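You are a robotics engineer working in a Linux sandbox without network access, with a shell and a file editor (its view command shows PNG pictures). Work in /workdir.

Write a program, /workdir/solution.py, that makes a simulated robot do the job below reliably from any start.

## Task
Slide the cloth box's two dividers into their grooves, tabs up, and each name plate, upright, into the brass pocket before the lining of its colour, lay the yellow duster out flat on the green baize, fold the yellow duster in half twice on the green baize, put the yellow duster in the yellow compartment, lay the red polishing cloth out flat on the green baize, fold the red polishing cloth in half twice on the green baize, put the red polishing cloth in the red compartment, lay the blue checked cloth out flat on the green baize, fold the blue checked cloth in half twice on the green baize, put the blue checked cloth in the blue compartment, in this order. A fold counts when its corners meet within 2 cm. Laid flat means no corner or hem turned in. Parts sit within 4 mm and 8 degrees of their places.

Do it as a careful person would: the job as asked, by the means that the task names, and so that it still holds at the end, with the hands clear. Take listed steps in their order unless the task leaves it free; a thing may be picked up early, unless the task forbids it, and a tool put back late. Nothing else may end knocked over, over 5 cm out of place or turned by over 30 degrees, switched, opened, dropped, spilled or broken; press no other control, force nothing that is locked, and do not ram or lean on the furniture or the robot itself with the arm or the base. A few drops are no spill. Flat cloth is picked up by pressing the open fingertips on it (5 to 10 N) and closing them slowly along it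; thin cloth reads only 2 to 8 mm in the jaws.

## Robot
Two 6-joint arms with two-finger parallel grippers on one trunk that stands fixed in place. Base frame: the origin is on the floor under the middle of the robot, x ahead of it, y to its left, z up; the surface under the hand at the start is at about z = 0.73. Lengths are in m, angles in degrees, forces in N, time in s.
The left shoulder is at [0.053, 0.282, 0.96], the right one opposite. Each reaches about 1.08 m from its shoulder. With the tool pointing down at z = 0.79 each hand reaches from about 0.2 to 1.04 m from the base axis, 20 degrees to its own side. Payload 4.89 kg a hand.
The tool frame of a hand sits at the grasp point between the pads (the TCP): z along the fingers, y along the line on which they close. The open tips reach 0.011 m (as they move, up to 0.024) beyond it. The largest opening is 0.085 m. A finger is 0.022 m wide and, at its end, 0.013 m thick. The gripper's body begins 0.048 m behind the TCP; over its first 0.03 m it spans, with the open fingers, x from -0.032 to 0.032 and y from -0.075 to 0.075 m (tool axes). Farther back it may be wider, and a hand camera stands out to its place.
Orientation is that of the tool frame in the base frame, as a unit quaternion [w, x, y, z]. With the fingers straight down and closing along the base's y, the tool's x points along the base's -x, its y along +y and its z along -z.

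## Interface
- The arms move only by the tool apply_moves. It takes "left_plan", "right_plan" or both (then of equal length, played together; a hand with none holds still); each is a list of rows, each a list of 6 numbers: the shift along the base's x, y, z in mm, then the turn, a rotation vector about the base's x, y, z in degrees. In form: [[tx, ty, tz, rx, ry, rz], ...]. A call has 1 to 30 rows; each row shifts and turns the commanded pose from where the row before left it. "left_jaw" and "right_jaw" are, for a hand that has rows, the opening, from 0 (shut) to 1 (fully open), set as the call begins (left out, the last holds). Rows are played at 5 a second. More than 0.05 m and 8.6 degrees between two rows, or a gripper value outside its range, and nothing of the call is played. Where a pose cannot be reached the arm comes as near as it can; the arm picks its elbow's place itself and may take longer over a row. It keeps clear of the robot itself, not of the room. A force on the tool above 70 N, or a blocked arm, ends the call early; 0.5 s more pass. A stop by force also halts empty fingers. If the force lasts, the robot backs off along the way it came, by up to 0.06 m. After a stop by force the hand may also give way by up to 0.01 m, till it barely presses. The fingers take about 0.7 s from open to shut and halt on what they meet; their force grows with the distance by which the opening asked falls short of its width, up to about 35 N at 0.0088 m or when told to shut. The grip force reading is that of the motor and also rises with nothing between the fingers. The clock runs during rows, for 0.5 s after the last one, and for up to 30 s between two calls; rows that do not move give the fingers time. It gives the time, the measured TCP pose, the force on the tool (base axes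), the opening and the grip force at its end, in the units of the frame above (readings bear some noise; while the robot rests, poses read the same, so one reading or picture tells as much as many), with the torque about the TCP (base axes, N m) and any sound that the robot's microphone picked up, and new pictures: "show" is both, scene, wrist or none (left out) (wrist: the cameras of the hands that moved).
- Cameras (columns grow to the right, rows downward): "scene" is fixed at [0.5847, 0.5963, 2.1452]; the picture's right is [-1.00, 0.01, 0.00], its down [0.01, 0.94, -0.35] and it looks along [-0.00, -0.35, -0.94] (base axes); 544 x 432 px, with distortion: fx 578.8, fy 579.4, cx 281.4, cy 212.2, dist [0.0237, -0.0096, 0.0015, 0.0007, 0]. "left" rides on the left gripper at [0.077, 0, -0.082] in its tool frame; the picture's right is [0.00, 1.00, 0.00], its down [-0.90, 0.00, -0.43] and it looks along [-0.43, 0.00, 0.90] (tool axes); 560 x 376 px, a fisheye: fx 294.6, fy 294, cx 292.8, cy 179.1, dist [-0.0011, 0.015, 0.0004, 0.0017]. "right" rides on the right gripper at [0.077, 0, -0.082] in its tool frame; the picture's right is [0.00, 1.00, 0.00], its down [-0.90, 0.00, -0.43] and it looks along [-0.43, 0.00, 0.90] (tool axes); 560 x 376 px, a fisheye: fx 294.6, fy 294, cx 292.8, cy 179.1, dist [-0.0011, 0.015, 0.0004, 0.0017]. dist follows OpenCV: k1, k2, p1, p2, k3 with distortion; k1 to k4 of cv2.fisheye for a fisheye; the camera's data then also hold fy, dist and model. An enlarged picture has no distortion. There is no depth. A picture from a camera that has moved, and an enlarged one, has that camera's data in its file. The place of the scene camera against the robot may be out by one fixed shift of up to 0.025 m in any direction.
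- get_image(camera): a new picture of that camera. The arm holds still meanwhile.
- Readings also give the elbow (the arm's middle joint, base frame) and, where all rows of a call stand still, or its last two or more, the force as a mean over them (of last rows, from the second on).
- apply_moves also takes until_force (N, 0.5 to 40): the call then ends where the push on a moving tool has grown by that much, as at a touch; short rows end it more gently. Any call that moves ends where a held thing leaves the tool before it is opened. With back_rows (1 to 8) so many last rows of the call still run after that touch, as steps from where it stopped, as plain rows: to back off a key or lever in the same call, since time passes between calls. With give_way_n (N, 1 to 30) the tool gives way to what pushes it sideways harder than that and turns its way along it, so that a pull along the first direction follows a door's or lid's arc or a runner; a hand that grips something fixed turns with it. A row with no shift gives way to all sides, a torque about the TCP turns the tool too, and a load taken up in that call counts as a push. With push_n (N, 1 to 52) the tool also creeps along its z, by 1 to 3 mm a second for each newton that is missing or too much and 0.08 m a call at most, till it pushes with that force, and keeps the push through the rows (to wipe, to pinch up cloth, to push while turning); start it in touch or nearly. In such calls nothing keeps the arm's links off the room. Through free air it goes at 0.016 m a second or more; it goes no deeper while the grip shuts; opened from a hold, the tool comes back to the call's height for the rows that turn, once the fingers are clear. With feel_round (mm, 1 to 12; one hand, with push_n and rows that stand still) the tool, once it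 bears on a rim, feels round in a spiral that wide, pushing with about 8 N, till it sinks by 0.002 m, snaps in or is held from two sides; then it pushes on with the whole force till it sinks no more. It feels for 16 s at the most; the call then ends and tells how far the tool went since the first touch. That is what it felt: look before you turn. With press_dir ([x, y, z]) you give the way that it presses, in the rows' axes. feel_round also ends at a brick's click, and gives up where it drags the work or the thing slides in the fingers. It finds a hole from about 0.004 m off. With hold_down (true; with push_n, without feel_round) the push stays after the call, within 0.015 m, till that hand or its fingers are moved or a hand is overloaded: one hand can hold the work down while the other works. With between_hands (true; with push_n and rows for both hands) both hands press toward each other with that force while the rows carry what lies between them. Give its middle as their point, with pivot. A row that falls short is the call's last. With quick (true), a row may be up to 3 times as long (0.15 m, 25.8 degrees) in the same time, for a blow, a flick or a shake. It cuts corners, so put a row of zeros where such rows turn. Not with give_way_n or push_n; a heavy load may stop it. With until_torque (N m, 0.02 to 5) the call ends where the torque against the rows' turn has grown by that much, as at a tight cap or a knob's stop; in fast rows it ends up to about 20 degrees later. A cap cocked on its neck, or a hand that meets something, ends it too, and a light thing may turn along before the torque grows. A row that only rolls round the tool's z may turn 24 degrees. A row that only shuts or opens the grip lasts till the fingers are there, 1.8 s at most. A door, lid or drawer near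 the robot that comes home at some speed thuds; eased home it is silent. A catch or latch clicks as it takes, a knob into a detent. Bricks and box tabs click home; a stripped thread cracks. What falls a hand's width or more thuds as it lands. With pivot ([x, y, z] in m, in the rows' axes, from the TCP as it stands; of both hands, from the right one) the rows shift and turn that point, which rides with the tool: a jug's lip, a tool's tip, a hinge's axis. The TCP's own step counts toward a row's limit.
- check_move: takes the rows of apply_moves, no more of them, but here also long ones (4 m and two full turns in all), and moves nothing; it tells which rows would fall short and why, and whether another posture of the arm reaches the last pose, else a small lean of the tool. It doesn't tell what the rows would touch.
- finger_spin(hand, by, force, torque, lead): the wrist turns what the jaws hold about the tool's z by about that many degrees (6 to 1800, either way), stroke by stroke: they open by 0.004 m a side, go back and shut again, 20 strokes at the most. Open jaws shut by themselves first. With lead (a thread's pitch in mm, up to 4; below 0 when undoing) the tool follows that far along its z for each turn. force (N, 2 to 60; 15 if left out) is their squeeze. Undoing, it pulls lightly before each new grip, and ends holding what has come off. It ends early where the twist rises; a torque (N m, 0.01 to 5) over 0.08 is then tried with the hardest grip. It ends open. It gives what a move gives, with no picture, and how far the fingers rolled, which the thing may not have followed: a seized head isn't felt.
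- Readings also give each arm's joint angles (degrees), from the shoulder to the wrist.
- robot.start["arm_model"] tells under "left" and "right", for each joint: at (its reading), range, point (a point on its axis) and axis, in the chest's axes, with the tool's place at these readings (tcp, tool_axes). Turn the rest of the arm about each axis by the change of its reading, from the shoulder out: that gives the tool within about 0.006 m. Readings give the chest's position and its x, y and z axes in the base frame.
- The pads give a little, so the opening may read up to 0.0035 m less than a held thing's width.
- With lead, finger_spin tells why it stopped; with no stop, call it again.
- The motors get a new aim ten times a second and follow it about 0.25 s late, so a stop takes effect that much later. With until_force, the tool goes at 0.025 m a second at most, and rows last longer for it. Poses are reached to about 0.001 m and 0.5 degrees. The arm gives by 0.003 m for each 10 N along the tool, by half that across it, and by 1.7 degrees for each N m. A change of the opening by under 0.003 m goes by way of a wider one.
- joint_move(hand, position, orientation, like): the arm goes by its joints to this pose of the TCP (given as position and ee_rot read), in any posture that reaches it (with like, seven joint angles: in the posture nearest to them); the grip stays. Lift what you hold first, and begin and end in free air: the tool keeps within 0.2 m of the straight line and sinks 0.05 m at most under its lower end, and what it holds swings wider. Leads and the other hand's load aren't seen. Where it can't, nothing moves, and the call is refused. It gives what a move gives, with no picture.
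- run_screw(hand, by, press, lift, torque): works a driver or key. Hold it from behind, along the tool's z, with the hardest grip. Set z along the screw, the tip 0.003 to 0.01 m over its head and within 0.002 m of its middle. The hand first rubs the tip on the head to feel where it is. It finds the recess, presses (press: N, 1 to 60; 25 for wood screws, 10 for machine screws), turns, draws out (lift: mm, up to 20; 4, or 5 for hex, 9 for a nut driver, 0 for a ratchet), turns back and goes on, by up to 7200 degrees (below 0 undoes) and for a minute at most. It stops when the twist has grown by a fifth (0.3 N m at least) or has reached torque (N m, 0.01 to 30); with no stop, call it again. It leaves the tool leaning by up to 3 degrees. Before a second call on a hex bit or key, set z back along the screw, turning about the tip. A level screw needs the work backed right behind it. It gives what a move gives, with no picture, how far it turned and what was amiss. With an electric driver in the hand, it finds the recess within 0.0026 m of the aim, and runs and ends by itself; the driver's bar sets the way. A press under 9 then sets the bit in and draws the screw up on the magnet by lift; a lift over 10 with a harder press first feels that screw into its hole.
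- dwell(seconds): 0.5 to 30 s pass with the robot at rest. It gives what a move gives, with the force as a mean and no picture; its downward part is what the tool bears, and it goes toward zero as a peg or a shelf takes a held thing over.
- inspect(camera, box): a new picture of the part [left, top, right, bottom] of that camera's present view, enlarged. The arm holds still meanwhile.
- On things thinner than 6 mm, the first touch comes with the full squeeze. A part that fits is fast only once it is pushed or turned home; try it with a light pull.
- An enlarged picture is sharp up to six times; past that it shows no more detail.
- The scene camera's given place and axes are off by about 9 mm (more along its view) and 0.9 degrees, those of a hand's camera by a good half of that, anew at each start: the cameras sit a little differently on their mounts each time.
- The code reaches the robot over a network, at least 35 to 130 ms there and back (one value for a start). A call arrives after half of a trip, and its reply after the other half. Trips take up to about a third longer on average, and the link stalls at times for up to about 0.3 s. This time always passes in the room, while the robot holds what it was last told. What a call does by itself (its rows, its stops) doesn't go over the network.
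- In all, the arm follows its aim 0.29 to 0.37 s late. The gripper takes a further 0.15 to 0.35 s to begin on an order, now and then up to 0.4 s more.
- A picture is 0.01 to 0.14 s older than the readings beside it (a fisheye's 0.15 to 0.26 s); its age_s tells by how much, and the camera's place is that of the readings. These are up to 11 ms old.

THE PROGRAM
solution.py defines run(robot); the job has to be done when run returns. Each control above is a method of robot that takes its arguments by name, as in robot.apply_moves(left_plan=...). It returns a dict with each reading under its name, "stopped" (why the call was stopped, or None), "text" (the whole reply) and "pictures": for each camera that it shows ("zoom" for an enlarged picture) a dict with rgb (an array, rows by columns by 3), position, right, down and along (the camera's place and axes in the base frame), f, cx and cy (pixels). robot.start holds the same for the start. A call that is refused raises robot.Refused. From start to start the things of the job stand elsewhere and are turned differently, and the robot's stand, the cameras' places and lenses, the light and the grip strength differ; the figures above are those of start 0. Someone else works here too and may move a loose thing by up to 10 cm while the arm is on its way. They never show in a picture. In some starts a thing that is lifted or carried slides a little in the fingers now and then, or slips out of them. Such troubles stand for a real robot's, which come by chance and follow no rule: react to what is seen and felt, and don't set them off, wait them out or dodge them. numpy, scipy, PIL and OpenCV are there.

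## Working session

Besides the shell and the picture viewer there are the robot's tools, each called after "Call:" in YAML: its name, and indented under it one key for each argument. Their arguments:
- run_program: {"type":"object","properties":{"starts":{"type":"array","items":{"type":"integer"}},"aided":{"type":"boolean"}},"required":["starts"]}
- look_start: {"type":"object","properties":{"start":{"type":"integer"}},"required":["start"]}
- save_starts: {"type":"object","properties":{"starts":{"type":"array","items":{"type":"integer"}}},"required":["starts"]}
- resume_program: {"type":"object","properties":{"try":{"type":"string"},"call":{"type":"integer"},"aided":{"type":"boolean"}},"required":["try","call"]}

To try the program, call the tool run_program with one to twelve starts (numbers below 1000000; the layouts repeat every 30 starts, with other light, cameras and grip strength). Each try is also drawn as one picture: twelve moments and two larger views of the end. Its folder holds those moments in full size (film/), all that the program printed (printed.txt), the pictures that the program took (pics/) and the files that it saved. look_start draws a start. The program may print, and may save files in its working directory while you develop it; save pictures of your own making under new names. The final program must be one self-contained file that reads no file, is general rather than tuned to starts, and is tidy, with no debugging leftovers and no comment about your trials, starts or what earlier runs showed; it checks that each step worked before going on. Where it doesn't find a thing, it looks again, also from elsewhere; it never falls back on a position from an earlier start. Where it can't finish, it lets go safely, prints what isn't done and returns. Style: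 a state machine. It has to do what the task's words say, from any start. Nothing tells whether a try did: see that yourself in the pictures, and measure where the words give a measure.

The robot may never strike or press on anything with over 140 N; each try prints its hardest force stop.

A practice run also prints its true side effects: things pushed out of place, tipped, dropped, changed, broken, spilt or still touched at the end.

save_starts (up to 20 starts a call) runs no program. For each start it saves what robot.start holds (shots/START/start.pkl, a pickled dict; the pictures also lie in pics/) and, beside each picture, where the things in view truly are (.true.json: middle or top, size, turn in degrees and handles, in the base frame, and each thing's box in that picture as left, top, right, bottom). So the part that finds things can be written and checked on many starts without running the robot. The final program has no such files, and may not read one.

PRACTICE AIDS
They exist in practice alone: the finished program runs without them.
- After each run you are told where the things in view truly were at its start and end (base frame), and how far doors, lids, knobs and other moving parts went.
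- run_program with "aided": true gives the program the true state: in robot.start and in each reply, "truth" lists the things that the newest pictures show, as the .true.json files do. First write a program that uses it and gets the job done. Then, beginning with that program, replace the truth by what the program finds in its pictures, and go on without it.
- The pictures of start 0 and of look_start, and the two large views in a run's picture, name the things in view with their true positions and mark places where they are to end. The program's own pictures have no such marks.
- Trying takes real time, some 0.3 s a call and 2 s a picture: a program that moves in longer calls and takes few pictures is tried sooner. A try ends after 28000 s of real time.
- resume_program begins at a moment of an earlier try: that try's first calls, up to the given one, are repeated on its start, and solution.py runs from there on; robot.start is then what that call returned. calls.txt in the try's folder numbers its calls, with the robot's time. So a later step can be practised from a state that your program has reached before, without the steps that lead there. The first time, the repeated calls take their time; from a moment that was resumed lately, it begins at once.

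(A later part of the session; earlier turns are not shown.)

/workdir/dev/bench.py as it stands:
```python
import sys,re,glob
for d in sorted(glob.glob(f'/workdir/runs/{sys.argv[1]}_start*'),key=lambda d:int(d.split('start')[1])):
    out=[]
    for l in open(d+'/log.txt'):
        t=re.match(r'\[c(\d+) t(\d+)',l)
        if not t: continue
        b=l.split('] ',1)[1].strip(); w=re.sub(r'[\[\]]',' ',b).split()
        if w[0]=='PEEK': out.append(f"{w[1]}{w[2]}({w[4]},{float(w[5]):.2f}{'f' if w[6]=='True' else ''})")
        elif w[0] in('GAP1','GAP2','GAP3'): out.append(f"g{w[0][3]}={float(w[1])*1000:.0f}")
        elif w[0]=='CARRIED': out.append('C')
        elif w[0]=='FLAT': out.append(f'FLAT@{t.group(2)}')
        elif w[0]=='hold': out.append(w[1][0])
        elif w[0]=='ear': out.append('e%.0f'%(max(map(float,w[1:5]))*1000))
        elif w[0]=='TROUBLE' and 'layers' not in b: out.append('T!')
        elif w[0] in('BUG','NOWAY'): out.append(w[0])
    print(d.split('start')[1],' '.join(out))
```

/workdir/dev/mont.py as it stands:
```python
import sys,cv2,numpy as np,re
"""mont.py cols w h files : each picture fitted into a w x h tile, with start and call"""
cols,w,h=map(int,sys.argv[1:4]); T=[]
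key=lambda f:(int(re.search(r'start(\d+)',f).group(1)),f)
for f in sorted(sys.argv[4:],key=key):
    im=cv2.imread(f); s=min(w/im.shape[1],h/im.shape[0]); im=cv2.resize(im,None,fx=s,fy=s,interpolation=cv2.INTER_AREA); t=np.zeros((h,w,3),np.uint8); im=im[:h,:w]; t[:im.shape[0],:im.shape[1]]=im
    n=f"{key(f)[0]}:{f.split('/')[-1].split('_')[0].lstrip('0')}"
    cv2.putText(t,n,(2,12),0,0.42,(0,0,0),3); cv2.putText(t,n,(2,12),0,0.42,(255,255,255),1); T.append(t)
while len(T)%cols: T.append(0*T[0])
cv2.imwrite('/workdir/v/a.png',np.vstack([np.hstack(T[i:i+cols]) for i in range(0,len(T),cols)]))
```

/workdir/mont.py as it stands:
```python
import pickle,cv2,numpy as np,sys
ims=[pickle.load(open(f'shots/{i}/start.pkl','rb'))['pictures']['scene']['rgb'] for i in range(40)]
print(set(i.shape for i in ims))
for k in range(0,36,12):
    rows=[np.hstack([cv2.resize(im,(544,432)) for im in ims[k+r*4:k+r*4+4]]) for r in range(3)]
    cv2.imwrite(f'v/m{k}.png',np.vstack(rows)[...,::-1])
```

```bash
cd /workdir; grep -n -A8 "def note_truth" dev/dbg.py; grep -n "truth" src/*.py | cut -c1-170; grep -n "spy(" src/*.py | cut -c1-120; sed -i 's/^MOST_TIME = .*/MOST_TIME = 2500/; s/^TIME_PER_CLOTH = .*/TIME_PER_CLOTH = 300/' src/z_job.py; python3 build.py; cd dev; grep -n "carrying\|stow" t_cloth.py; timeout 500 python3 t_cloth.py 3 26 19 7 9 17 2>&1 | tail -20 | cut -c1-200
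```

```text
72:def note_truth(reply):
73-    for t in reply.get("truth") or []:
74-        _S.setdefault("T", {}).setdefault(t["name"], [])
75-    for name in {t["name"] for t in reply.get("truth") or []}:
76-        _S["T"][name] = [t for t in reply["truth"] if t["name"] == name]
77-def off_truth(name, place):
78-    T = _S.get("T", {}); p = place.p
79-    if "divider" in name: name = "divider"
80-    if name == "cloth box":
src/b_robot.py:279:            _S["truth"] = reply.get("truth"); note_truth(reply)  #DBG
src/d_things.py:62:        dbg("fit", self.name, good, fit.numbers, fit.found @ np.abs(ways[:, :2]), round(fit.found.sum() / max(fit.expected.sum(), 1), 2), round(agreeme
src/d_things.py:78:            dbg("search", self.name, round(share, 2), place.p, place.yaw, off_truth(self.name, place))  #DBG
src/d_things.py:357:        dbg("gauge", (held.inverse() * rough).p, (held.inverse() * fit.place * self.grasp.tool).p, turn_between(held.r, (fit.place * self.grasp.tool).
27:            f.fold_twice(); world(0,0.136,*((0,0.136) if f.end==0 else (-0.136,0))); g2=f.second_gap(); f.match_second(); R.polys=[]; f.stow(); pc=box.compartment(c.colour).p; R.polys=[(c.colour,rectangle(0.068,0.068,0,pc)[:,:2])]; g3=f.stowed_gap(); R.grab=True; h=c.catch(c.find()); out.append('fetch %s'%np.round((job.body.pose(h).p-pc)[:2]*1000)); c.trail(h); out.append('g3=%.0f'%(g3*1000))
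3 [0.47 0.34] t424 l15/16 | l15/16 | fetch [-29.  16.] | g3=5 | e01 | e11 | e21 | e31 | l13/16 | l13/16 | fetch [-30.  15.] | g3=4 | ['flaw'] | l17/16 | l17/16 | fetch [-24.  23.] | g3=4
26 [ 0.57 -0.26] t429 r9/8 | r9/8 | fetch [-28. -16.] | g3=4 | e01 | e11 | e21 | e31 | r16/16 | r16/16 | fetch [-23. -22.] | g3=4 | ['flaw'] | r6/8 | r6/8 | fetch [-23. -23.] | g3=4
19 [ 0.67 -0.06] t423 r16/16 | r16/16 | fetch [-29. -17.] | g3=4 | e01 | e11 | e21 | e31 | l29/16 | l29/16 | fetch [-23.  -3.] | g3=4 | ['flaw'] | r15/16 | r15/16 | fetch [-24. -23.] | g3=4
7 [0.67 0.04] t396 r12/8 | r12/8 | fetch [-25.  19.] | g3=4 | e01 | e10 | e20 | e31 | r1/0 | r1/0 | fetch [-22.  22.] | g3=4 | ['flaw'] | l7/0 | l7/0 | fetch [-16.  13.] | g3=4
9 [0.57 0.04] t444 r21/24 | r21/24 | fetch [-32.  13.] | g3=4 | e01 | e11 | e21 | e31 | r22/24 | r22/24 | fetch [-23.  21.] | g3=4 | ['flaw'] | r22/24 | r22/24 | fetch [-24.  23.] | g3=4
17 [ 0.62 -0.11] t423 r24/24 | r24/24 | fetch [-30. -15.] | g3=4 | e01 | e11 | e21 | e31 | r25/24 | r25/24 | fetch [-23. -22.] | g3=4 | ['flaw'] | r22/24 | r22/24 | fetch [-23. -23.] | g3=4
```

```bash
cd /workdir; sed -n '77,100p' dev/dbg.py; grep -n "_S\[\|_S\." src/*.py | cut -c1-150; sed -n '62p;357p' src/d_things.py; tail -3 solution.py
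```

```text
def off_truth(name, place):
    T = _S.get("T", {}); p = place.p
    if "divider" in name: name = "divider"
    if name == "cloth box":
        if name not in T: return None
        t = T[name][0]; p = place([0, -0.007, 0.025])
    else:
        if not T.get(name): return None
        t = min(T[name], key=lambda t: np.linalg.norm(np.array(t["centre"]) - p)); p = place([0, 0, t["size"][2] / 2])
    per = 360 if name == "cloth box" else 180
    return "off", np.round((p - t["centre"]) * 1000, 1).tolist(), round((place.yaw - t["yaw"] + (90 if name in ("divider", "slotted block") else 0) + per / 2) % per - per / 2, 1), t.get("tilt")
def dbg_found(finder, guess):
    place = finder.place_of(guess); part = finder.part; tiles = []
    T = _S.get("T", {}).get("divider" if "divider" in part.name else part.name) or []
    t = min(T, key=lambda t: np.linalg.norm(np.array(t["centre"]) - guess[:3]), default=None)
    dbg("found", np.round(guess[:3], 4), "tilt", round(float(np.degrees(np.arccos(abs(np.clip(place.r[2, 1], -1, 1))))), 1), "score", finder.rate(guess[None]), t and ("off", np.round((guess[:3] - t["centre"]) * 1000, 1).tolist(), t.get("tilt")))
    for view, w in finder.clues[-2:]:
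        im = np.clip(view.rgb, 0, 255).astype(np.uint8).copy(); c = view.project(guess[:3]).astype(int); L = part.length / 2
        box = view.project(place([[-L, 0, 0], [L, 0, 0], [L, 0, part.height], [-L, 0, part.height]]))
        cv2.polylines(im, [np.round(box * 16).astype(np.int32)], True, (255, 0, 255), 1, cv2.LINE_AA, 4); cv2.line(im, tuple(box[0].astype(int)), tuple(box[1].astype(int)), (0, 255, 255), 1)
        tiles.append(cv2.getRectSubPix(im, (240, 240), tuple(map(float, c))))
    dbg_image("found", tiles[-1])
def dbg_peek(view, edge, way, level, colour, spots):
    if _S["off"]: return
src/b_robot.py:279:            _S["truth"] = reply.get("truth"); note_truth(reply)  #DBG
src/e_outline.py:13:    _S["picture"] = sum(v.colours(plan.points) * s[..., None] for v, s in zip(views, visible)) / np.maximum(np.sum(visible, 0), 1)
src/e_outline.py:34:    _S["picture"] = np.choose(nearest[..., None], [v.colours(plan.points) for v in views]) * (0.5 + 0.5 * smooth[..., None])  #DBG
src/e_outline.py:42:        self.picture = _S["picture"]  #DBG
src/h_fold.py:177:        _S["picture"] = now * (0.6 + 0.4 * mask[..., None])  #DBG
src/h_fold.py:191:        _S["corners"] = corners  #DBG
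        dbg("fit", self.name, good, fit.numbers, fit.found @ np.abs(ways[:, :2]), round(fit.found.sum() / max(fit.expected.sum(), 1), 2), round(agreement(views, self.marks, fit.place), 2), off_truth(self.name, fit.place))  #DBG
        dbg("gauge", (held.inverse() * rough).p, (held.inverse() * fit.place * self.grasp.tool).p, turn_between(held.r, (fit.place * self.grasp.tool).r), fit.found[fit.expected > 0], fit.expected[fit.expected > 0], off_truth(self.part.name, fit.place))  #DBG

def run(robot):
    Job(robot).run()
```

Call:
run_program:
  starts: [91,93,94,97,99,101,106,109,114,116,118,119]
  aided: false

```text
start 91: the program ran to its end; ended at 2652 s after 1761 calls; force stops 0; side effects: none; picture: runs/036_start91/film.png
truly, at the start (base frame, m): cloth box middle [0.887, -0.193, 0.755], turned -89.0 degrees; divider middle [0.829, -0.519, 0.768], turned -82.0 degrees; divider middle [0.836, -0.562, 0.768], turned -82.0 degrees; red name plate middle [0.58, -0.53, 0.766], turned -99.0 degrees; yellow name plate middle [0.628, -0.537, 0.766], turned -99.0 degrees; blue name plate middle [0.533, -0.523, 0.766], turned -99.0 degrees; yellow duster middle [0.6, 0.273, 0.746]; green baize top [0.618, -0.11, 0.73], turned -90.0 degrees; yellow compartment top [0.893, -0.193, 0.736], turned -89.0 degrees; red polishing cloth middle [0.848, 0.24, 0.747]; red compartment top [0.89, -0.017, 0.736], turned -89.0 degrees; blue checked cloth middle [0.639, -0.41, 0.754]; blue compartment top [0.896, -0.369, 0.736], turned -89.0 degrees; plate block middle [0.58, -0.53, 0.74], turned -99.0 degrees
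truly, at the end (base frame, m): cloth box middle [0.898, -0.193, 0.755], turned -90.0 degrees; divider middle [0.904, -0.281, 0.769], turned -90.0 degrees; divider middle [0.904, -0.105, 0.769], turned -90.0 degrees; red name plate middle [0.804, -0.017, 0.769], turned -90.0 degrees; yellow name plate middle [0.804, -0.193, 0.769], turned -90.0 degrees; blue name plate middle [0.802, -0.37, 0.769], turned -90.0 degrees; yellow duster middle [0.907, -0.195, 0.744]; green baize top [0.618, -0.11, 0.73], turned -90.0 degrees; yellow compartment top [0.905, -0.193, 0.736], turned -90.0 degrees; red polishing cloth middle [0.904, -0.019, 0.744]; red compartment top [0.905, -0.017, 0.736], turned -90.0 degrees; blue checked cloth middle [0.574, -0.103, 0.737]; blue compartment top [0.905, -0.369, 0.736], turned -90.0 degrees; plate block middle [0.578, -0.53, 0.74], turned -98.0 degrees; slotted block middle [0.832, -0.54, 0.74], turned -81.0 degrees
truly, parts that move: door lever turns from 0 (shut) to 40 (open) degrees: -0 at the start, -0 to -0 on the way, -0 at the end
CHECK_STOWED: the yellow duster does not lie well in its compartment
CHECK_STOWED: the yellow duster does not lie well in its compartment
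STOW: the cloth's edge was not caught
CHECK_STOWED: the yellow duster does not lie well in its compartment
STOW: the cloth's edge was not caught
Not done: the corners of the yellow duster lie 52 mm apart in its compartment
FETCH: the left hand did not get where it was sent
SPREAD: the cloth was not caught by both hands
SPREAD: the cloth was not caught by both hands
Not done: blue checked cloth

start 93: the program ran to its end; ended at 2958 s after 1973 calls; force stops 1, the hardest at 70 N; side effects: none; picture: runs/036_start93/film.png
truly, at the start (base frame, m): cloth box middle [0.737, 0.276, 0.755], turned -90.0 degrees; divider middle [0.615, -0.05, 0.768], turned -96.0 degrees; divider middle [0.611, -0.094, 0.768], turned -96.0 degrees; red name plate middle [0.41, -0.113, 0.766], turned -92.0 degrees; yellow name plate middle [0.458, -0.114, 0.766], turned -92.0 degrees; blue name plate middle [0.362, -0.111, 0.766], turned -92.0 degrees; yellow duster middle [0.438, 0.699, 0.744]; green baize top [0.467, 0.34, 0.73], turned -90.0 degrees; yellow compartment top [0.744, 0.276, 0.736], turned -90.0 degrees; red polishing cloth middle [0.695, 0.666, 0.749]; red compartment top [0.745, 0.452, 0.736], turned -90.0 degrees; blue checked cloth middle [0.478, 0.039, 0.749]; blue compartment top [0.744, 0.1, 0.736], turned -90.0 degrees; slotted block middle [0.613, -0.072, 0.74], turned -96.0 degrees; plate block middle [0.41, -0.113, 0.74], turned -92.0 degrees
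truly, at the end (base frame, m): cloth box middle [0.745, 0.275, 0.755], turned -91.0 degrees; divider middle [0.753, 0.363, 0.769], turned -91.0 degrees; divider middle [0.751, 0.187, 0.769], turned -91.0 degrees; red name plate middle [0.651, 0.452, 0.769], turned -91.0 degrees; yellow name plate middle [0.649, 0.276, 0.769], turned -91.0 degrees; blue name plate middle [0.647, 0.1, 0.769], turned -90.0 degrees; yellow duster middle [0.763, 0.278, 0.745]; green baize top [0.467, 0.34, 0.73], turned -90.0 degrees; yellow compartment top [0.751, 0.275, 0.736], turned -91.0 degrees; red polishing cloth middle [0.47, 0.281, 0.741]; red compartment top [0.753, 0.451, 0.736], turned -91.0 degrees; blue checked cloth middle [0.478, 0.039, 0.749]; blue compartment top [0.749, 0.099, 0.736], turned -91.0 degrees
truly, parts that move: door lever turns from 0 (shut) to 40 (open) degrees: -0 at the start, -0 to -0 on the way, -0 at the end
CHECK_STOWED: the yellow duster does not lie well in its compartment
CHECK_STOWED: the yellow duster does not lie well in its compartment
CHECK_STOWED: the yellow duster does not lie well in its compartment
FOLD_TWICE: the cloth's edge was not caught
FOLD_TWICE: the cloth's edge was not caught
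STOW: the cloth's edge was not caught
Not done: red polishing cloth, blue checked cloth

start 94: the program ran to its end; ended at 2548 s after 1738 calls; force stops 0; side effects: none; picture: runs/036_start94/film.png
truly, at the start (base frame, m): cloth box middle [0.788, 0.025, 0.755], turned -91.0 degrees; divider middle [0.672, -0.308, 0.768], turned -101.0 degrees; divider middle [0.664, -0.352, 0.768], turned -101.0 degrees; red name plate middle [0.452, -0.309, 0.766], turned -79.0 degrees; yellow name plate middle [0.499, -0.301, 0.766], turned -79.0 degrees; blue name plate middle [0.405, -0.318, 0.766], turned -79.0 degrees; yellow duster middle [0.457, 0.5, 0.747]; green baize top [0.517, 0.09, 0.73], turned -90.0 degrees; yellow compartment top [0.794, 0.025, 0.736], turned -91.0 degrees; red polishing cloth middle [0.739, 0.412, 0.746]; red compartment top [0.797, 0.201, 0.736], turned -91.0 degrees; blue checked cloth middle [0.511, -0.19, 0.748]; blue compartment top [0.792, -0.151, 0.736], turned -91.0 degrees; slotted block middle [0.668, -0.33, 0.74], turned -101.0 degrees; plate block middle [0.452, -0.309, 0.74], turned -79.0 degrees
truly, at the end (base frame, m): cloth box middle [0.791, 0.026, 0.755], turned -92.0 degrees; divider middle [0.796, -0.062, 0.769], turned -92.0 degrees; divider middle [0.8, 0.113, 0.769], turned 88.0 degrees; red name plate middle [0.701, 0.205, 0.769], turned -92.0 degrees; yellow name plate middle [0.695, 0.029, 0.769], turned -92.0 degrees; blue name plate middle [0.691, -0.148, 0.769], turned -92.0 degrees; yellow duster middle [0.805, 0.031, 0.743]; green baize top [0.517, 0.09, 0.73], turned -90.0 degrees; yellow compartment top [0.797, 0.026, 0.736], turned -92.0 degrees; red polishing cloth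 middle [0.799, 0.201, 0.747]; red compartment top [0.802, 0.202, 0.736], turned -92.0 degrees; blue checked cloth middle [0.793, -0.148, 0.741]; blue compartment top [0.793, -0.15, 0.736], turned -92.0 degrees; plate block middle [0.452, -0.309, 0.74], turned -79.0 degrees; slotted block middle [0.668, -0.33, 0.74], turned -101.0 degrees
truly, parts that move: door lever turns from 0 (shut) to 40 (open) degrees: -0 at the start, -0 to -0 on the way, -0 at the end
INSERT: the right hand did not get where it was sent
INSERT: the red name plate did not go in
CHECK_STOWED: the yellow duster does not lie well in its compartment
CHECK_STOWED: the yellow duster does not lie well in its compartment
CHECK_STOWED: the yellow duster does not lie well in its compartment
FOLD_TWICE: the cloth's edge was not caught
CHECK_STOWED: the red polishing cloth does not lie well in its compartment
Not done: the corners of the red polishing cloth lie 23 mm apart in its compartment
SPREAD: the cloth was not caught by both hands

start 97: the program ran to its end; ended at 2581 s after 1711 calls; force stops 0; side effects: none; picture: runs/036_start97/film.png
truly, at the start (base frame, m): cloth box middle [0.906, -0.059, 0.755], turned 91.0 degrees; divider middle [0.808, -0.385, 0.768], turned -91.0 degrees; divider middle [0.808, -0.429, 0.768], turned -91.0 degrees; red name plate middle [0.608, -0.37, 0.766], turned -94.0 degrees; yellow name plate middle [0.656, -0.373, 0.766], turned -94.0 degrees; blue name plate middle [0.56, -0.367, 0.766], turned -94.0 degrees; yellow duster middle [0.623, 0.388, 0.745]; green baize top [0.667, 0.04, 0.73], turned -90.0 degrees; yellow compartment top [0.899, -0.059, 0.736], turned 91.0 degrees; red polishing cloth middle [0.91, 0.385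, 0.747]; red compartment top [0.904, -0.235, 0.736], turned 91.0 degrees; blue checked cloth middle [0.654, -0.219, 0.747]; blue compartment top [0.895, 0.117, 0.736], turned 91.0 degrees; plate block middle [0.608, -0.37, 0.74], turned -94.0 degrees; slotted block middle [0.808, -0.407, 0.74], turned -91.0 degrees
truly, at the end (base frame, m): cloth box middle [0.92, -0.057, 0.755], turned 90.0 degrees; divider middle [0.914, 0.031, 0.769], turned -90.0 degrees; divider middle [0.914, -0.144, 0.769], turned -90.0 degrees; red name plate middle [1.016, -0.233, 0.769], turned -90.0 degrees; yellow name plate middle [1.016, -0.057, 0.769], turned -90.0 degrees; blue name plate middle [1.017, 0.118, 0.769], turned -90.0 degrees; yellow duster middle [0.919, -0.055, 0.746]; green baize top [0.667, 0.04, 0.73], turned -90.0 degrees; yellow compartment top [0.914, -0.057, 0.736], turned 90.0 degrees; red polishing cloth middle [0.664, 0.032, 0.739]; red compartment top [0.913, -0.233, 0.736], turned 90.0 degrees; blue checked cloth middle [0.652, -0.216, 0.744]; blue compartment top [0.914, 0.119, 0.736], turned 90.0 degrees; plate block middle [0.608, -0.37, 0.74], turned -94.0 degrees; slotted block middle [0.808, -0.405, 0.74], turned -91.0 degrees
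truly, parts that move: door lever turns from 0 (shut) to 40 (open) degrees: -0 at the start, -0 to -0 on the way, -0 at the end
SPREAD: the yellow duster is not on the baize
SPREAD: the cloth was not caught by both hands
SPREAD: the cloth was not caught by both hands
CHECK_STOWED: the yellow duster does not lie well in its compartment
SPREAD: the left hand did not get where it was sent
Not done: the corners of the yellow duster lie 75 mm apart in its compartment
Not done: red polishing cloth, blue checked cloth

start 99: the program ran to its end; ended at 2369 s after 1588 calls; force stops 0; side effects: none; picture: runs/036_start99/film.png
truly, at the start (base frame, m): cloth box middle [0.844, -0.056, 0.755], turned -90.0 degrees; divider middle [0.742, -0.369, 0.768], turned -92.0 degrees; divider middle [0.74, -0.412, 0.768], turned -92.0 degrees; red name plate middle [0.495, -0.38, 0.766], turned -99.0 degrees; yellow name plate middle [0.542, -0.387, 0.766], turned -99.0 degrees; blue name plate middle [0.447, -0.372, 0.766], turned -99.0 degrees; yellow duster middle [0.547, 0.398, 0.745]; green baize top [0.567, 0.04, 0.73], turned -90.0 degrees; yellow compartment top [0.851, -0.056, 0.736], turned -90.0 degrees; red polishing cloth middle [0.809, 0.426, 0.747]; red compartment top [0.85, 0.12, 0.736], turned -90.0 degrees; blue checked cloth middle [0.559, -0.237, 0.747]; blue compartment top [0.851, -0.232, 0.736], turned -90.0 degrees; slotted block middle [0.741, -0.39, 0.74], turned -92.0 degrees; plate block middle [0.495, -0.38, 0.74], turned -99.0 degrees
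truly, at the end (base frame, m): cloth box middle [0.848, -0.057, 0.755], turned -90.0 degrees; divider middle [0.855, 0.031, 0.769], turned -90.0 degrees; divider middle [0.855, -0.146, 0.769], turned -90.0 degrees; red name plate middle [0.752, 0.118, 0.769], turned -90.0 degrees; yellow name plate middle [0.753, -0.057, 0.769], turned -90.0 degrees; blue name plate middle [0.752, -0.234, 0.769], turned -90.0 degrees; yellow duster middle [0.882, -0.047, 0.746]; green baize top [0.567, 0.04, 0.73], turned -90.0 degrees; yellow compartment top [0.854, -0.057, 0.736], turned -90.0 degrees; red polishing cloth middle [0.877, 0.12, 0.743]; red compartment top [0.854, 0.119, 0.736], turned -90.0 degrees; blue checked cloth middle [0.853, -0.23, 0.745]; blue compartment top [0.854, -0.233, 0.736], turned -90.0 degrees; plate block middle [0.494, -0.38, 0.74], turned -99.0 degrees; slotted block middle [0.741, -0.39, 0.74], turned -92.0 degrees
truly, parts that move: door lever turns from 0 (shut) to 40 (open) degrees: -0 at the start, -0 to -0 on the way, -0 at the end
CHECK_STOWED: the yellow duster does not lie well in its compartment
SPREAD: the cloth was not caught by both hands
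CHECK_STOWED: the blue checked cloth does not lie well in its compartment
FETCH: the heap was not caught
Not done: the corners of the blue checked cloth lie 30 mm apart in its compartment

start 101: the program ran to its end; ended at 2516 s after 1663 calls; force stops 0; side effects: none; picture: runs/036_start101/film.png
truly, at the start (base frame, m): cloth box middle [0.727, -0.144, 0.755], turned -89.0 degrees; divider middle [0.623, -0.469, 0.768], turned -87.0 degrees; divider middle [0.626, -0.513, 0.768], turned -87.0 degrees; red name plate middle [0.403, -0.461, 0.766], turned -73.0 degrees; yellow name plate middle [0.449, -0.447, 0.766], turned -73.0 degrees; blue name plate middle [0.357, -0.474, 0.766], turned -73.0 degrees; yellow duster middle [0.433, 0.346, 0.744]; green baize top [0.467, -0.06, 0.73], turned -90.0 degrees; yellow compartment top [0.734, -0.144, 0.736], turned -89.0 degrees; red polishing cloth middle [0.692, 0.239, 0.745]; red compartment top [0.73, 0.032, 0.736], turned -89.0 degrees; blue checked cloth middle [0.454, -0.337, 0.747]; blue compartment top [0.737, -0.32, 0.736], turned -89.0 degrees; slotted block middle [0.625, -0.491, 0.74], turned -87.0 degrees; plate block middle [0.403, -0.461, 0.74], turned -73.0 degrees
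truly, at the end (base frame, m): cloth box middle [0.748, -0.144, 0.755], turned -90.0 degrees; divider middle [0.755, -0.056, 0.769], turned -90.0 degrees; divider middle [0.755, -0.233, 0.769], turned -90.0 degrees; red name plate middle [0.654, 0.032, 0.769], turned -90.0 degrees; yellow name plate middle [0.653, -0.145, 0.769], turned -90.0 degrees; blue name plate middle [0.653, -0.321, 0.769], turned -90.0 degrees; yellow duster middle [0.761, -0.145, 0.742]; green baize top [0.467, -0.06, 0.73], turned -90.0 degrees; yellow compartment top [0.754, -0.144, 0.736], turned -90.0 degrees; red polishing cloth middle [0.756, 0.029, 0.743]; red compartment top [0.754, 0.032, 0.736], turned -90.0 degrees; blue checked cloth middle [0.468, -0.055, 0.732]; blue compartment top [0.754, -0.32, 0.736], turned -90.0 degrees; plate block middle [0.4, -0.461, 0.74], turned -73.0 degrees; slotted block middle [0.625, -0.491, 0.74], turned -87.0 degrees
truly, parts that move: door lever turns from 0 (shut) to 40 (open) degrees: -0 at the start, -0 to -0 on the way, -0 at the end
CHECK_STOWED: the yellow duster does not lie well in its compartment
FETCH: the heap was not caught
SPREAD: the cloth was not caught by both hands
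FOLD_TWICE: the cloth's edge was not caught
CHECK_STOWED: the red polishing cloth does not lie well in its compartment
SPREAD: the cloth was not caught by both hands
Not done: blue checked cloth

start 106: the program ran to its end; ended at 2533 s after 1726 calls; force stops 0; side effects: none; picture: runs/036_start106/film.png
truly, at the start (base frame, m): cloth box middle [0.851, -0.037, 0.755], turned 90.0 degrees; divider middle [0.782, -0.424, 0.768], turned -92.0 degrees; divider middle [0.78, -0.468, 0.768], turned -92.0 degrees; red name plate middle [0.545, -0.385, 0.766], turned -95.0 degrees; yellow name plate middle [0.593, -0.388, 0.766], turned -95.0 degrees; blue name plate middle [0.498, -0.381, 0.766], turned -95.0 degrees; yellow duster middle [0.578, 0.392, 0.748]; green baize top [0.618, -0.01, 0.73], turned -90.0 degrees; yellow compartment top [0.845, -0.037, 0.736], turned 90.0 degrees; red polishing cloth middle [0.847, 0.361, 0.748]; red compartment top [0.844, -0.213, 0.736], turned 90.0 degrees; blue checked cloth middle [0.604, -0.269, 0.747]; blue compartment top [0.845, 0.139, 0.736], turned 90.0 degrees; plate block middle [0.545, -0.385, 0.74], turned -95.0 degrees; slotted block middle [0.781, -0.446, 0.74], turned -92.0 degrees
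truly, at the end (base frame, m): cloth box middle [0.871, -0.035, 0.755], turned 92.0 degrees; divider middle [0.868, -0.123, 0.769], turned -88.0 degrees; divider middle [0.862, 0.053, 0.769], turned -88.0 degrees; red name plate middle [0.975, -0.208, 0.769], turned -88.0 degrees; yellow name plate middle [0.968, -0.031, 0.769], turned -88.0 degrees; blue name plate middle [0.961, 0.144, 0.769], turned -88.0 degrees; yellow duster middle [0.866, -0.035, 0.745]; green baize top [0.618, -0.01, 0.73], turned -90.0 degrees; yellow compartment top [0.864, -0.036, 0.736], turned 92.0 degrees; red polishing cloth middle [0.882, -0.207, 0.747]; red compartment top [0.871, -0.211, 0.736], turned 92.0 degrees; blue checked cloth middle [0.67, -0.012, 0.734]; blue compartment top [0.858, 0.14, 0.736], turned 92.0 degrees; plate block middle [0.545, -0.385, 0.74], turned -94.0 degrees; slotted block middle [0.781, -0.446, 0.74], turned -92.0 degrees
truly, parts that move: door lever turns from 0 (shut) to 40 (open) degrees: -0 at the start, -0 to -0 on the way, -0 at the end
CHECK_STOWED: the yellow duster does not lie well in its compartment
SPREAD: the cloth was not caught by both hands
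SPREAD: the cloth was not caught by both hands
Not done: blue checked cloth

start 109: the program ran to its end; ended at 2528 s after 1641 calls; force stops 0; side effects: none; picture: runs/036_start109/film.png
truly, at the start (base frame, m): cloth box middle [0.93, -0.136, 0.755], turned -89.0 degrees; divider middle [0.881, -0.455, 0.768], turned -97.0 degrees; divider middle [0.875, -0.498, 0.768], turned -97.0 degrees; red name plate middle [0.632, -0.492, 0.766], turned -68.0 degrees; yellow name plate middle [0.677, -0.474, 0.766], turned -68.0 degrees; blue name plate middle [0.588, -0.51, 0.766], turned -68.0 degrees; yellow duster middle [0.639, 0.279, 0.748]; green baize top [0.668, -0.06, 0.73], turned -90.0 degrees; yellow compartment top [0.937, -0.136, 0.736], turned -89.0 degrees; red polishing cloth middle [0.909, 0.285, 0.746]; red compartment top [0.934, 0.04, 0.736], turned -89.0 degrees; blue checked cloth middle [0.696, -0.344, 0.745]; blue compartment top [0.941, -0.312, 0.736], turned -89.0 degrees; plate block middle [0.632, -0.492, 0.74], turned -68.0 degrees; slotted block middle [0.878, -0.476, 0.74], turned -97.0 degrees
truly, at the end (base frame, m): cloth box middle [0.933, -0.137, 0.755], turned -89.0 degrees; divider middle [0.941, -0.224, 0.769], turned -89.0 degrees; divider middle [0.938, -0.049, 0.769], turned -89.0 degrees; red name plate middle [0.837, 0.039, 0.769], turned 91.0 degrees; yellow name plate middle [0.838, -0.138, 0.769], turned -89.0 degrees; blue name plate middle [0.839, -0.314, 0.769], turned -89.0 degrees; yellow duster middle [0.945, -0.137, 0.746]; green baize top [0.668, -0.06, 0.73], turned -90.0 degrees; yellow compartment top [0.939, -0.137, 0.736], turned -89.0 degrees; red polishing cloth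 middle [0.939, 0.036, 0.746]; red compartment top [0.938, 0.039, 0.736], turned -89.0 degrees; blue checked cloth middle [0.655, -0.046, 0.733]; blue compartment top [0.941, -0.313, 0.736], turned -89.0 degrees; plate block middle [0.63, -0.493, 0.74], turned -68.0 degrees; slotted block middle [0.878, -0.476, 0.74], turned -97.0 degrees
truly, parts that move: door lever turns from 0 (shut) to 40 (open) degrees: -0 at the start, -0 to -0 on the way, -0 at the end
INSERT: the first divider did not go in
INSERT: the yellow name plate did not go in
INSERT: the right hand did not get where it was sent
INSERT: the red name plate did not go in
INSERT: the red name plate did not go in
INSERT: the left hand did not get where it was sent
SPREAD: the cloth was not caught by both hands
SPREAD: the cloth was not caught by both hands
Not done: blue checked cloth

start 114: the program ran to its end; ended at 2521 s after 1788 calls; force stops 1, the hardest at 70 N; side effects: plate block tipped; picture: runs/036_start114/film.png
truly, at the start (base frame, m): cloth box middle [0.833, -0.1, 0.755], turned -90.0 degrees; divider middle [0.755, -0.412, 0.768], turned -92.0 degrees; divider middle [0.753, -0.456, 0.768], turned -92.0 degrees; red name plate middle [0.529, -0.405, 0.766], turned -75.0 degrees; yellow name plate middle [0.576, -0.393, 0.766], turned -75.0 degrees; blue name plate middle [0.483, -0.418, 0.766], turned -75.0 degrees; yellow duster middle [0.528, 0.33, 0.747]; green baize top [0.568, -0.01, 0.73], turned -90.0 degrees; yellow compartment top [0.84, -0.1, 0.736], turned -90.0 degrees; red polishing cloth middle [0.822, 0.321, 0.746]; red compartment top [0.84, 0.076, 0.736], turned -90.0 degrees; blue checked cloth middle [0.578, -0.28, 0.747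]; blue compartment top [0.84, -0.276, 0.736], turned -90.0 degrees; plate block middle [0.529, -0.405, 0.74], turned -75.0 degrees; slotted block middle [0.754, -0.434, 0.74], turned -92.0 degrees
truly, at the end (base frame, m): cloth box middle [0.846, -0.098, 0.755], turned -90.0 degrees; divider middle [0.852, -0.185, 0.769], turned -90.0 degrees; divider middle [0.853, -0.009, 0.769], turned -90.0 degrees; red name plate middle [0.753, 0.079, 0.769], turned -90.0 degrees; yellow name plate middle [0.751, -0.098, 0.769], turned -90.0 degrees; blue name plate middle [0.749, -0.273, 0.769], turned -90.0 degrees; yellow duster middle [0.854, -0.096, 0.744]; green baize top [0.568, -0.01, 0.73], turned -90.0 degrees; yellow compartment top [0.852, -0.098, 0.736], turned -90.0 degrees; red polishing cloth middle [0.855, 0.076, 0.743]; red compartment top [0.854, 0.078, 0.736], turned -90.0 degrees; blue checked cloth middle [0.573, -0.012, 0.735]; blue compartment top [0.851, -0.274, 0.736], turned -90.0 degrees; slotted block middle [0.754, -0.435, 0.74], turned -92.0 degrees; plate block middle [0.566, -0.167, 0.74], turned 154.0 degrees
truly, parts that move: door lever turns from 0 (shut) to 40 (open) degrees: -0 at the start, -0 to -0 on the way, -0 at the end
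SPREAD: the left hand did not get where it was sent
SPREAD: the cloth was not caught by both hands
SPREAD: the left hand did not get where it was sent
SPREAD: the cloth was not caught by both hands
SPREAD: the cloth was not caught by both hands
SPREAD: the cloth was not caught by both hands
SPREAD: the left hand did not get where it was sent
SPREAD: the cloth did not come taut between the hands
SPREAD: the right hand did not get where it was sent
SPREAD: the right hand did not get where it was sent
SPREAD: the right hand did not get where it was sent
SPREAD: the cloth was not caught by both hands
SPREAD: the cloth was not caught by both hands
Not done: blue checked cloth

start 116: the program ran to its end; ended at 2233 s after 1478 calls; force stops 0; side effects: none; picture: runs/036_start116/film.png
truly, at the start (base frame, m): cloth box middle [0.828, -0.334, 0.755], turned -93.0 degrees; divider middle [0.751, -0.679, 0.768], turned -93.0 degrees; divider middle [0.748, -0.723, 0.768], turned -93.0 degrees; red name plate middle [0.523, -0.661, 0.766], turned -62.0 degrees; yellow name plate middle [0.566, -0.639, 0.766], turned -62.0 degrees; blue name plate middle [0.481, -0.683, 0.766], turned -62.0 degrees; yellow duster middle [0.501, 0.082, 0.745]; green baize top [0.568, -0.26, 0.73], turned -90.0 degrees; yellow compartment top [0.835, -0.334, 0.736], turned -93.0 degrees; red polishing cloth middle [0.797, 0.087, 0.744]; red compartment top [0.844, -0.159, 0.736], turned -93.0 degrees; blue checked cloth middle [0.578, -0.532, 0.748]; blue compartment top [0.826, -0.51, 0.736], turned -93.0 degrees; plate block middle [0.523, -0.661, 0.74], turned -62.0 degrees; slotted block middle [0.75, -0.701, 0.74], turned -93.0 degrees
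truly, at the end (base frame, m): cloth box middle [0.832, -0.333, 0.755], turned -93.0 degrees; divider middle [0.844, -0.246, 0.769], turned -93.0 degrees; divider middle [0.834, -0.422, 0.769], turned -93.0 degrees; red name plate middle [0.747, -0.152, 0.769], turned -93.0 degrees; yellow name plate middle [0.736, -0.327, 0.769], turned -93.0 degrees; blue name plate middle [0.726, -0.504, 0.769], turned -93.0 degrees; yellow duster middle [0.851, -0.339, 0.745]; green baize top [0.568, -0.26, 0.73], turned -90.0 degrees; yellow compartment top [0.839, -0.334, 0.736], turned -93.0 degrees; red polishing cloth middle [0.85, -0.161, 0.747]; red compartment top [0.849, -0.158, 0.736], turned -93.0 degrees; blue checked cloth middle [0.823, -0.516, 0.746]; blue compartment top [0.828, -0.51, 0.736], turned -93.0 degrees; plate block middle [0.523, -0.661, 0.74], turned -62.0 degrees; slotted block middle [0.75, -0.701, 0.74], turned -93.0 degrees
truly, parts that move: door lever turns from 0 (shut) to 40 (open) degrees: -0 at the start, -0 to -0 on the way, -0 at the end
CHECK_STOWED: the yellow duster does not lie well in its compartment
FETCH: the heap was not caught
CHECK_STOWED: the yellow duster does not lie well in its compartment
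CHECK_STOWED: the yellow duster does not lie well in its compartment
SPREAD: the cloth was not caught by both hands
SPREAD: the cloth was not caught by both hands
Not done: the corners of the red polishing cloth lie 45 mm apart in its compartment
Not done: the corners of the blue checked cloth lie 23 mm apart in its compartment

start 118: the program ran to its end; ended at 2529 s after 1781 calls; force stops 0; side effects: none; picture: runs/036_start118/film.png
truly, at the start (base frame, m): cloth box middle [0.76, -0.083, 0.755], turned -84.0 degrees; divider middle [0.736, -0.43, 0.768], turned -91.0 degrees; divider middle [0.735, -0.474, 0.768], turned -91.0 degrees; red name plate middle [0.54, -0.439, 0.766], turned -96.0 degrees; yellow name plate middle [0.588, -0.444, 0.766], turned -96.0 degrees; blue name plate middle [0.492, -0.434, 0.766], turned -96.0 degrees; yellow duster middle [0.484, 0.405, 0.745]; green baize top [0.517, -0.01, 0.73], turned -90.0 degrees; yellow compartment top [0.767, -0.082, 0.736], turned -84.0 degrees; red polishing cloth middle [0.74, 0.354, 0.746]; red compartment top [0.748, 0.093, 0.736], turned -84.0 degrees; blue checked cloth middle [0.504, -0.269, 0.747]; blue compartment top [0.787, -0.257, 0.736], turned -84.0 degrees; plate block middle [0.54, -0.439, 0.74], turned -96.0 degrees; slotted block middle [0.736, -0.452, 0.74], turned -91.0 degrees
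truly, at the end (base frame, m): cloth box middle [0.794, -0.078, 0.755], turned -90.0 degrees; divider middle [0.8, 0.01, 0.769], turned -90.0 degrees; divider middle [0.799, -0.166, 0.769], turned -90.0 degrees; red name plate middle [0.7, 0.098, 0.769], turned -90.0 degrees; yellow name plate middle [0.698, -0.077, 0.769], turned -90.0 degrees; blue name plate middle [0.699, -0.254, 0.769], turned -90.0 degrees; yellow duster middle [0.801, -0.077, 0.746]; green baize top [0.517, -0.01, 0.73], turned -90.0 degrees; yellow compartment top [0.8, -0.078, 0.736], turned -90.0 degrees; red polishing cloth middle [0.531, -0.028, 0.732]; red compartment top [0.801, 0.098, 0.736], turned -90.0 degrees; blue checked cloth middle [0.502, -0.268, 0.745]; blue compartment top [0.8, -0.254, 0.736], turned -90.0 degrees; plate block middle [0.54, -0.439, 0.74], turned -95.0 degrees; slotted block middle [0.736, -0.452, 0.74], turned -91.0 degrees
truly, parts that move: door lever turns from 0 (shut) to 40 (open) degrees: -0 at the start, -0 to -0 on the way, -0 at the end
SPREAD: the cloth was not caught by both hands
SPREAD: the cloth was not caught by both hands
Not done: red polishing cloth, blue checked cloth

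start 119: the program ran to its end; ended at 2559 s after 1712 calls; force stops 0; side effects: none; picture: runs/036_start119/film.png
truly, at the start (base frame, m): cloth box middle [0.789, -0.082, 0.755], turned -90.0 degrees; divider middle [0.656, -0.408, 0.768], turned -95.0 degrees; divider middle [0.652, -0.452, 0.768], turned -95.0 degrees; red name plate middle [0.448, -0.461, 0.766], turned -91.0 degrees; yellow name plate middle [0.496, -0.461, 0.766], turned -91.0 degrees; blue name plate middle [0.4, -0.46, 0.766], turned -91.0 degrees; yellow duster middle [0.469, 0.329, 0.747]; green baize top [0.517, -0.01, 0.73], turned -90.0 degrees; yellow compartment top [0.796, -0.082, 0.736], turned -90.0 degrees; red polishing cloth middle [0.772, 0.346, 0.747]; red compartment top [0.795, 0.094, 0.736], turned -90.0 degrees; blue checked cloth middle [0.504, -0.308, 0.745]; blue compartment top [0.796, -0.258, 0.736], turned -90.0 degrees; slotted block middle [0.654, -0.43, 0.74], turned -95.0 degrees; plate block middle [0.448, -0.461, 0.74], turned -91.0 degrees
truly, at the end (base frame, m): cloth box middle [0.793, -0.083, 0.755], turned -91.0 degrees; divider middle [0.799, -0.171, 0.769], turned 89.0 degrees; divider middle [0.801, 0.005, 0.769], turned -91.0 degrees; red name plate middle [0.701, 0.094, 0.769], turned -91.0 degrees; yellow name plate middle [0.699, -0.081, 0.769], turned -91.0 degrees; blue name plate middle [0.695, -0.258, 0.769], turned -91.0 degrees; yellow duster middle [0.826, -0.083, 0.744]; green baize top [0.517, -0.01, 0.73], turned -90.0 degrees; yellow compartment top [0.8, -0.083, 0.736], turned -91.0 degrees; red polishing cloth middle [0.826, 0.089, 0.745]; red compartment top [0.802, 0.093, 0.736], turned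 -91.0 degrees; blue checked cloth middle [0.594, -0.01, 0.734]; blue compartment top [0.798, -0.259, 0.736], turned -91.0 degrees; plate block middle [0.449, -0.461, 0.74], turned -90.0 degrees; slotted block middle [0.654, -0.43, 0.74], turned -94.0 degrees
truly, parts that move: door lever turns from 0 (shut) to 40 (open) degrees: -0 at the start, -0 to -0 on the way, -0 at the end
INSERT: the first divider did not go in
INSERT: the right hand did not get where it was sent
INSERT: the right hand did not get where it was sent
INSERT: the first divider did not go in
CHECK_STOWED: the red polishing cloth does not lie well in its compartment
SPREAD: the cloth was not caught by both hands
STOW: the cloth's edge was not caught
Not done: blue checked cloth
```

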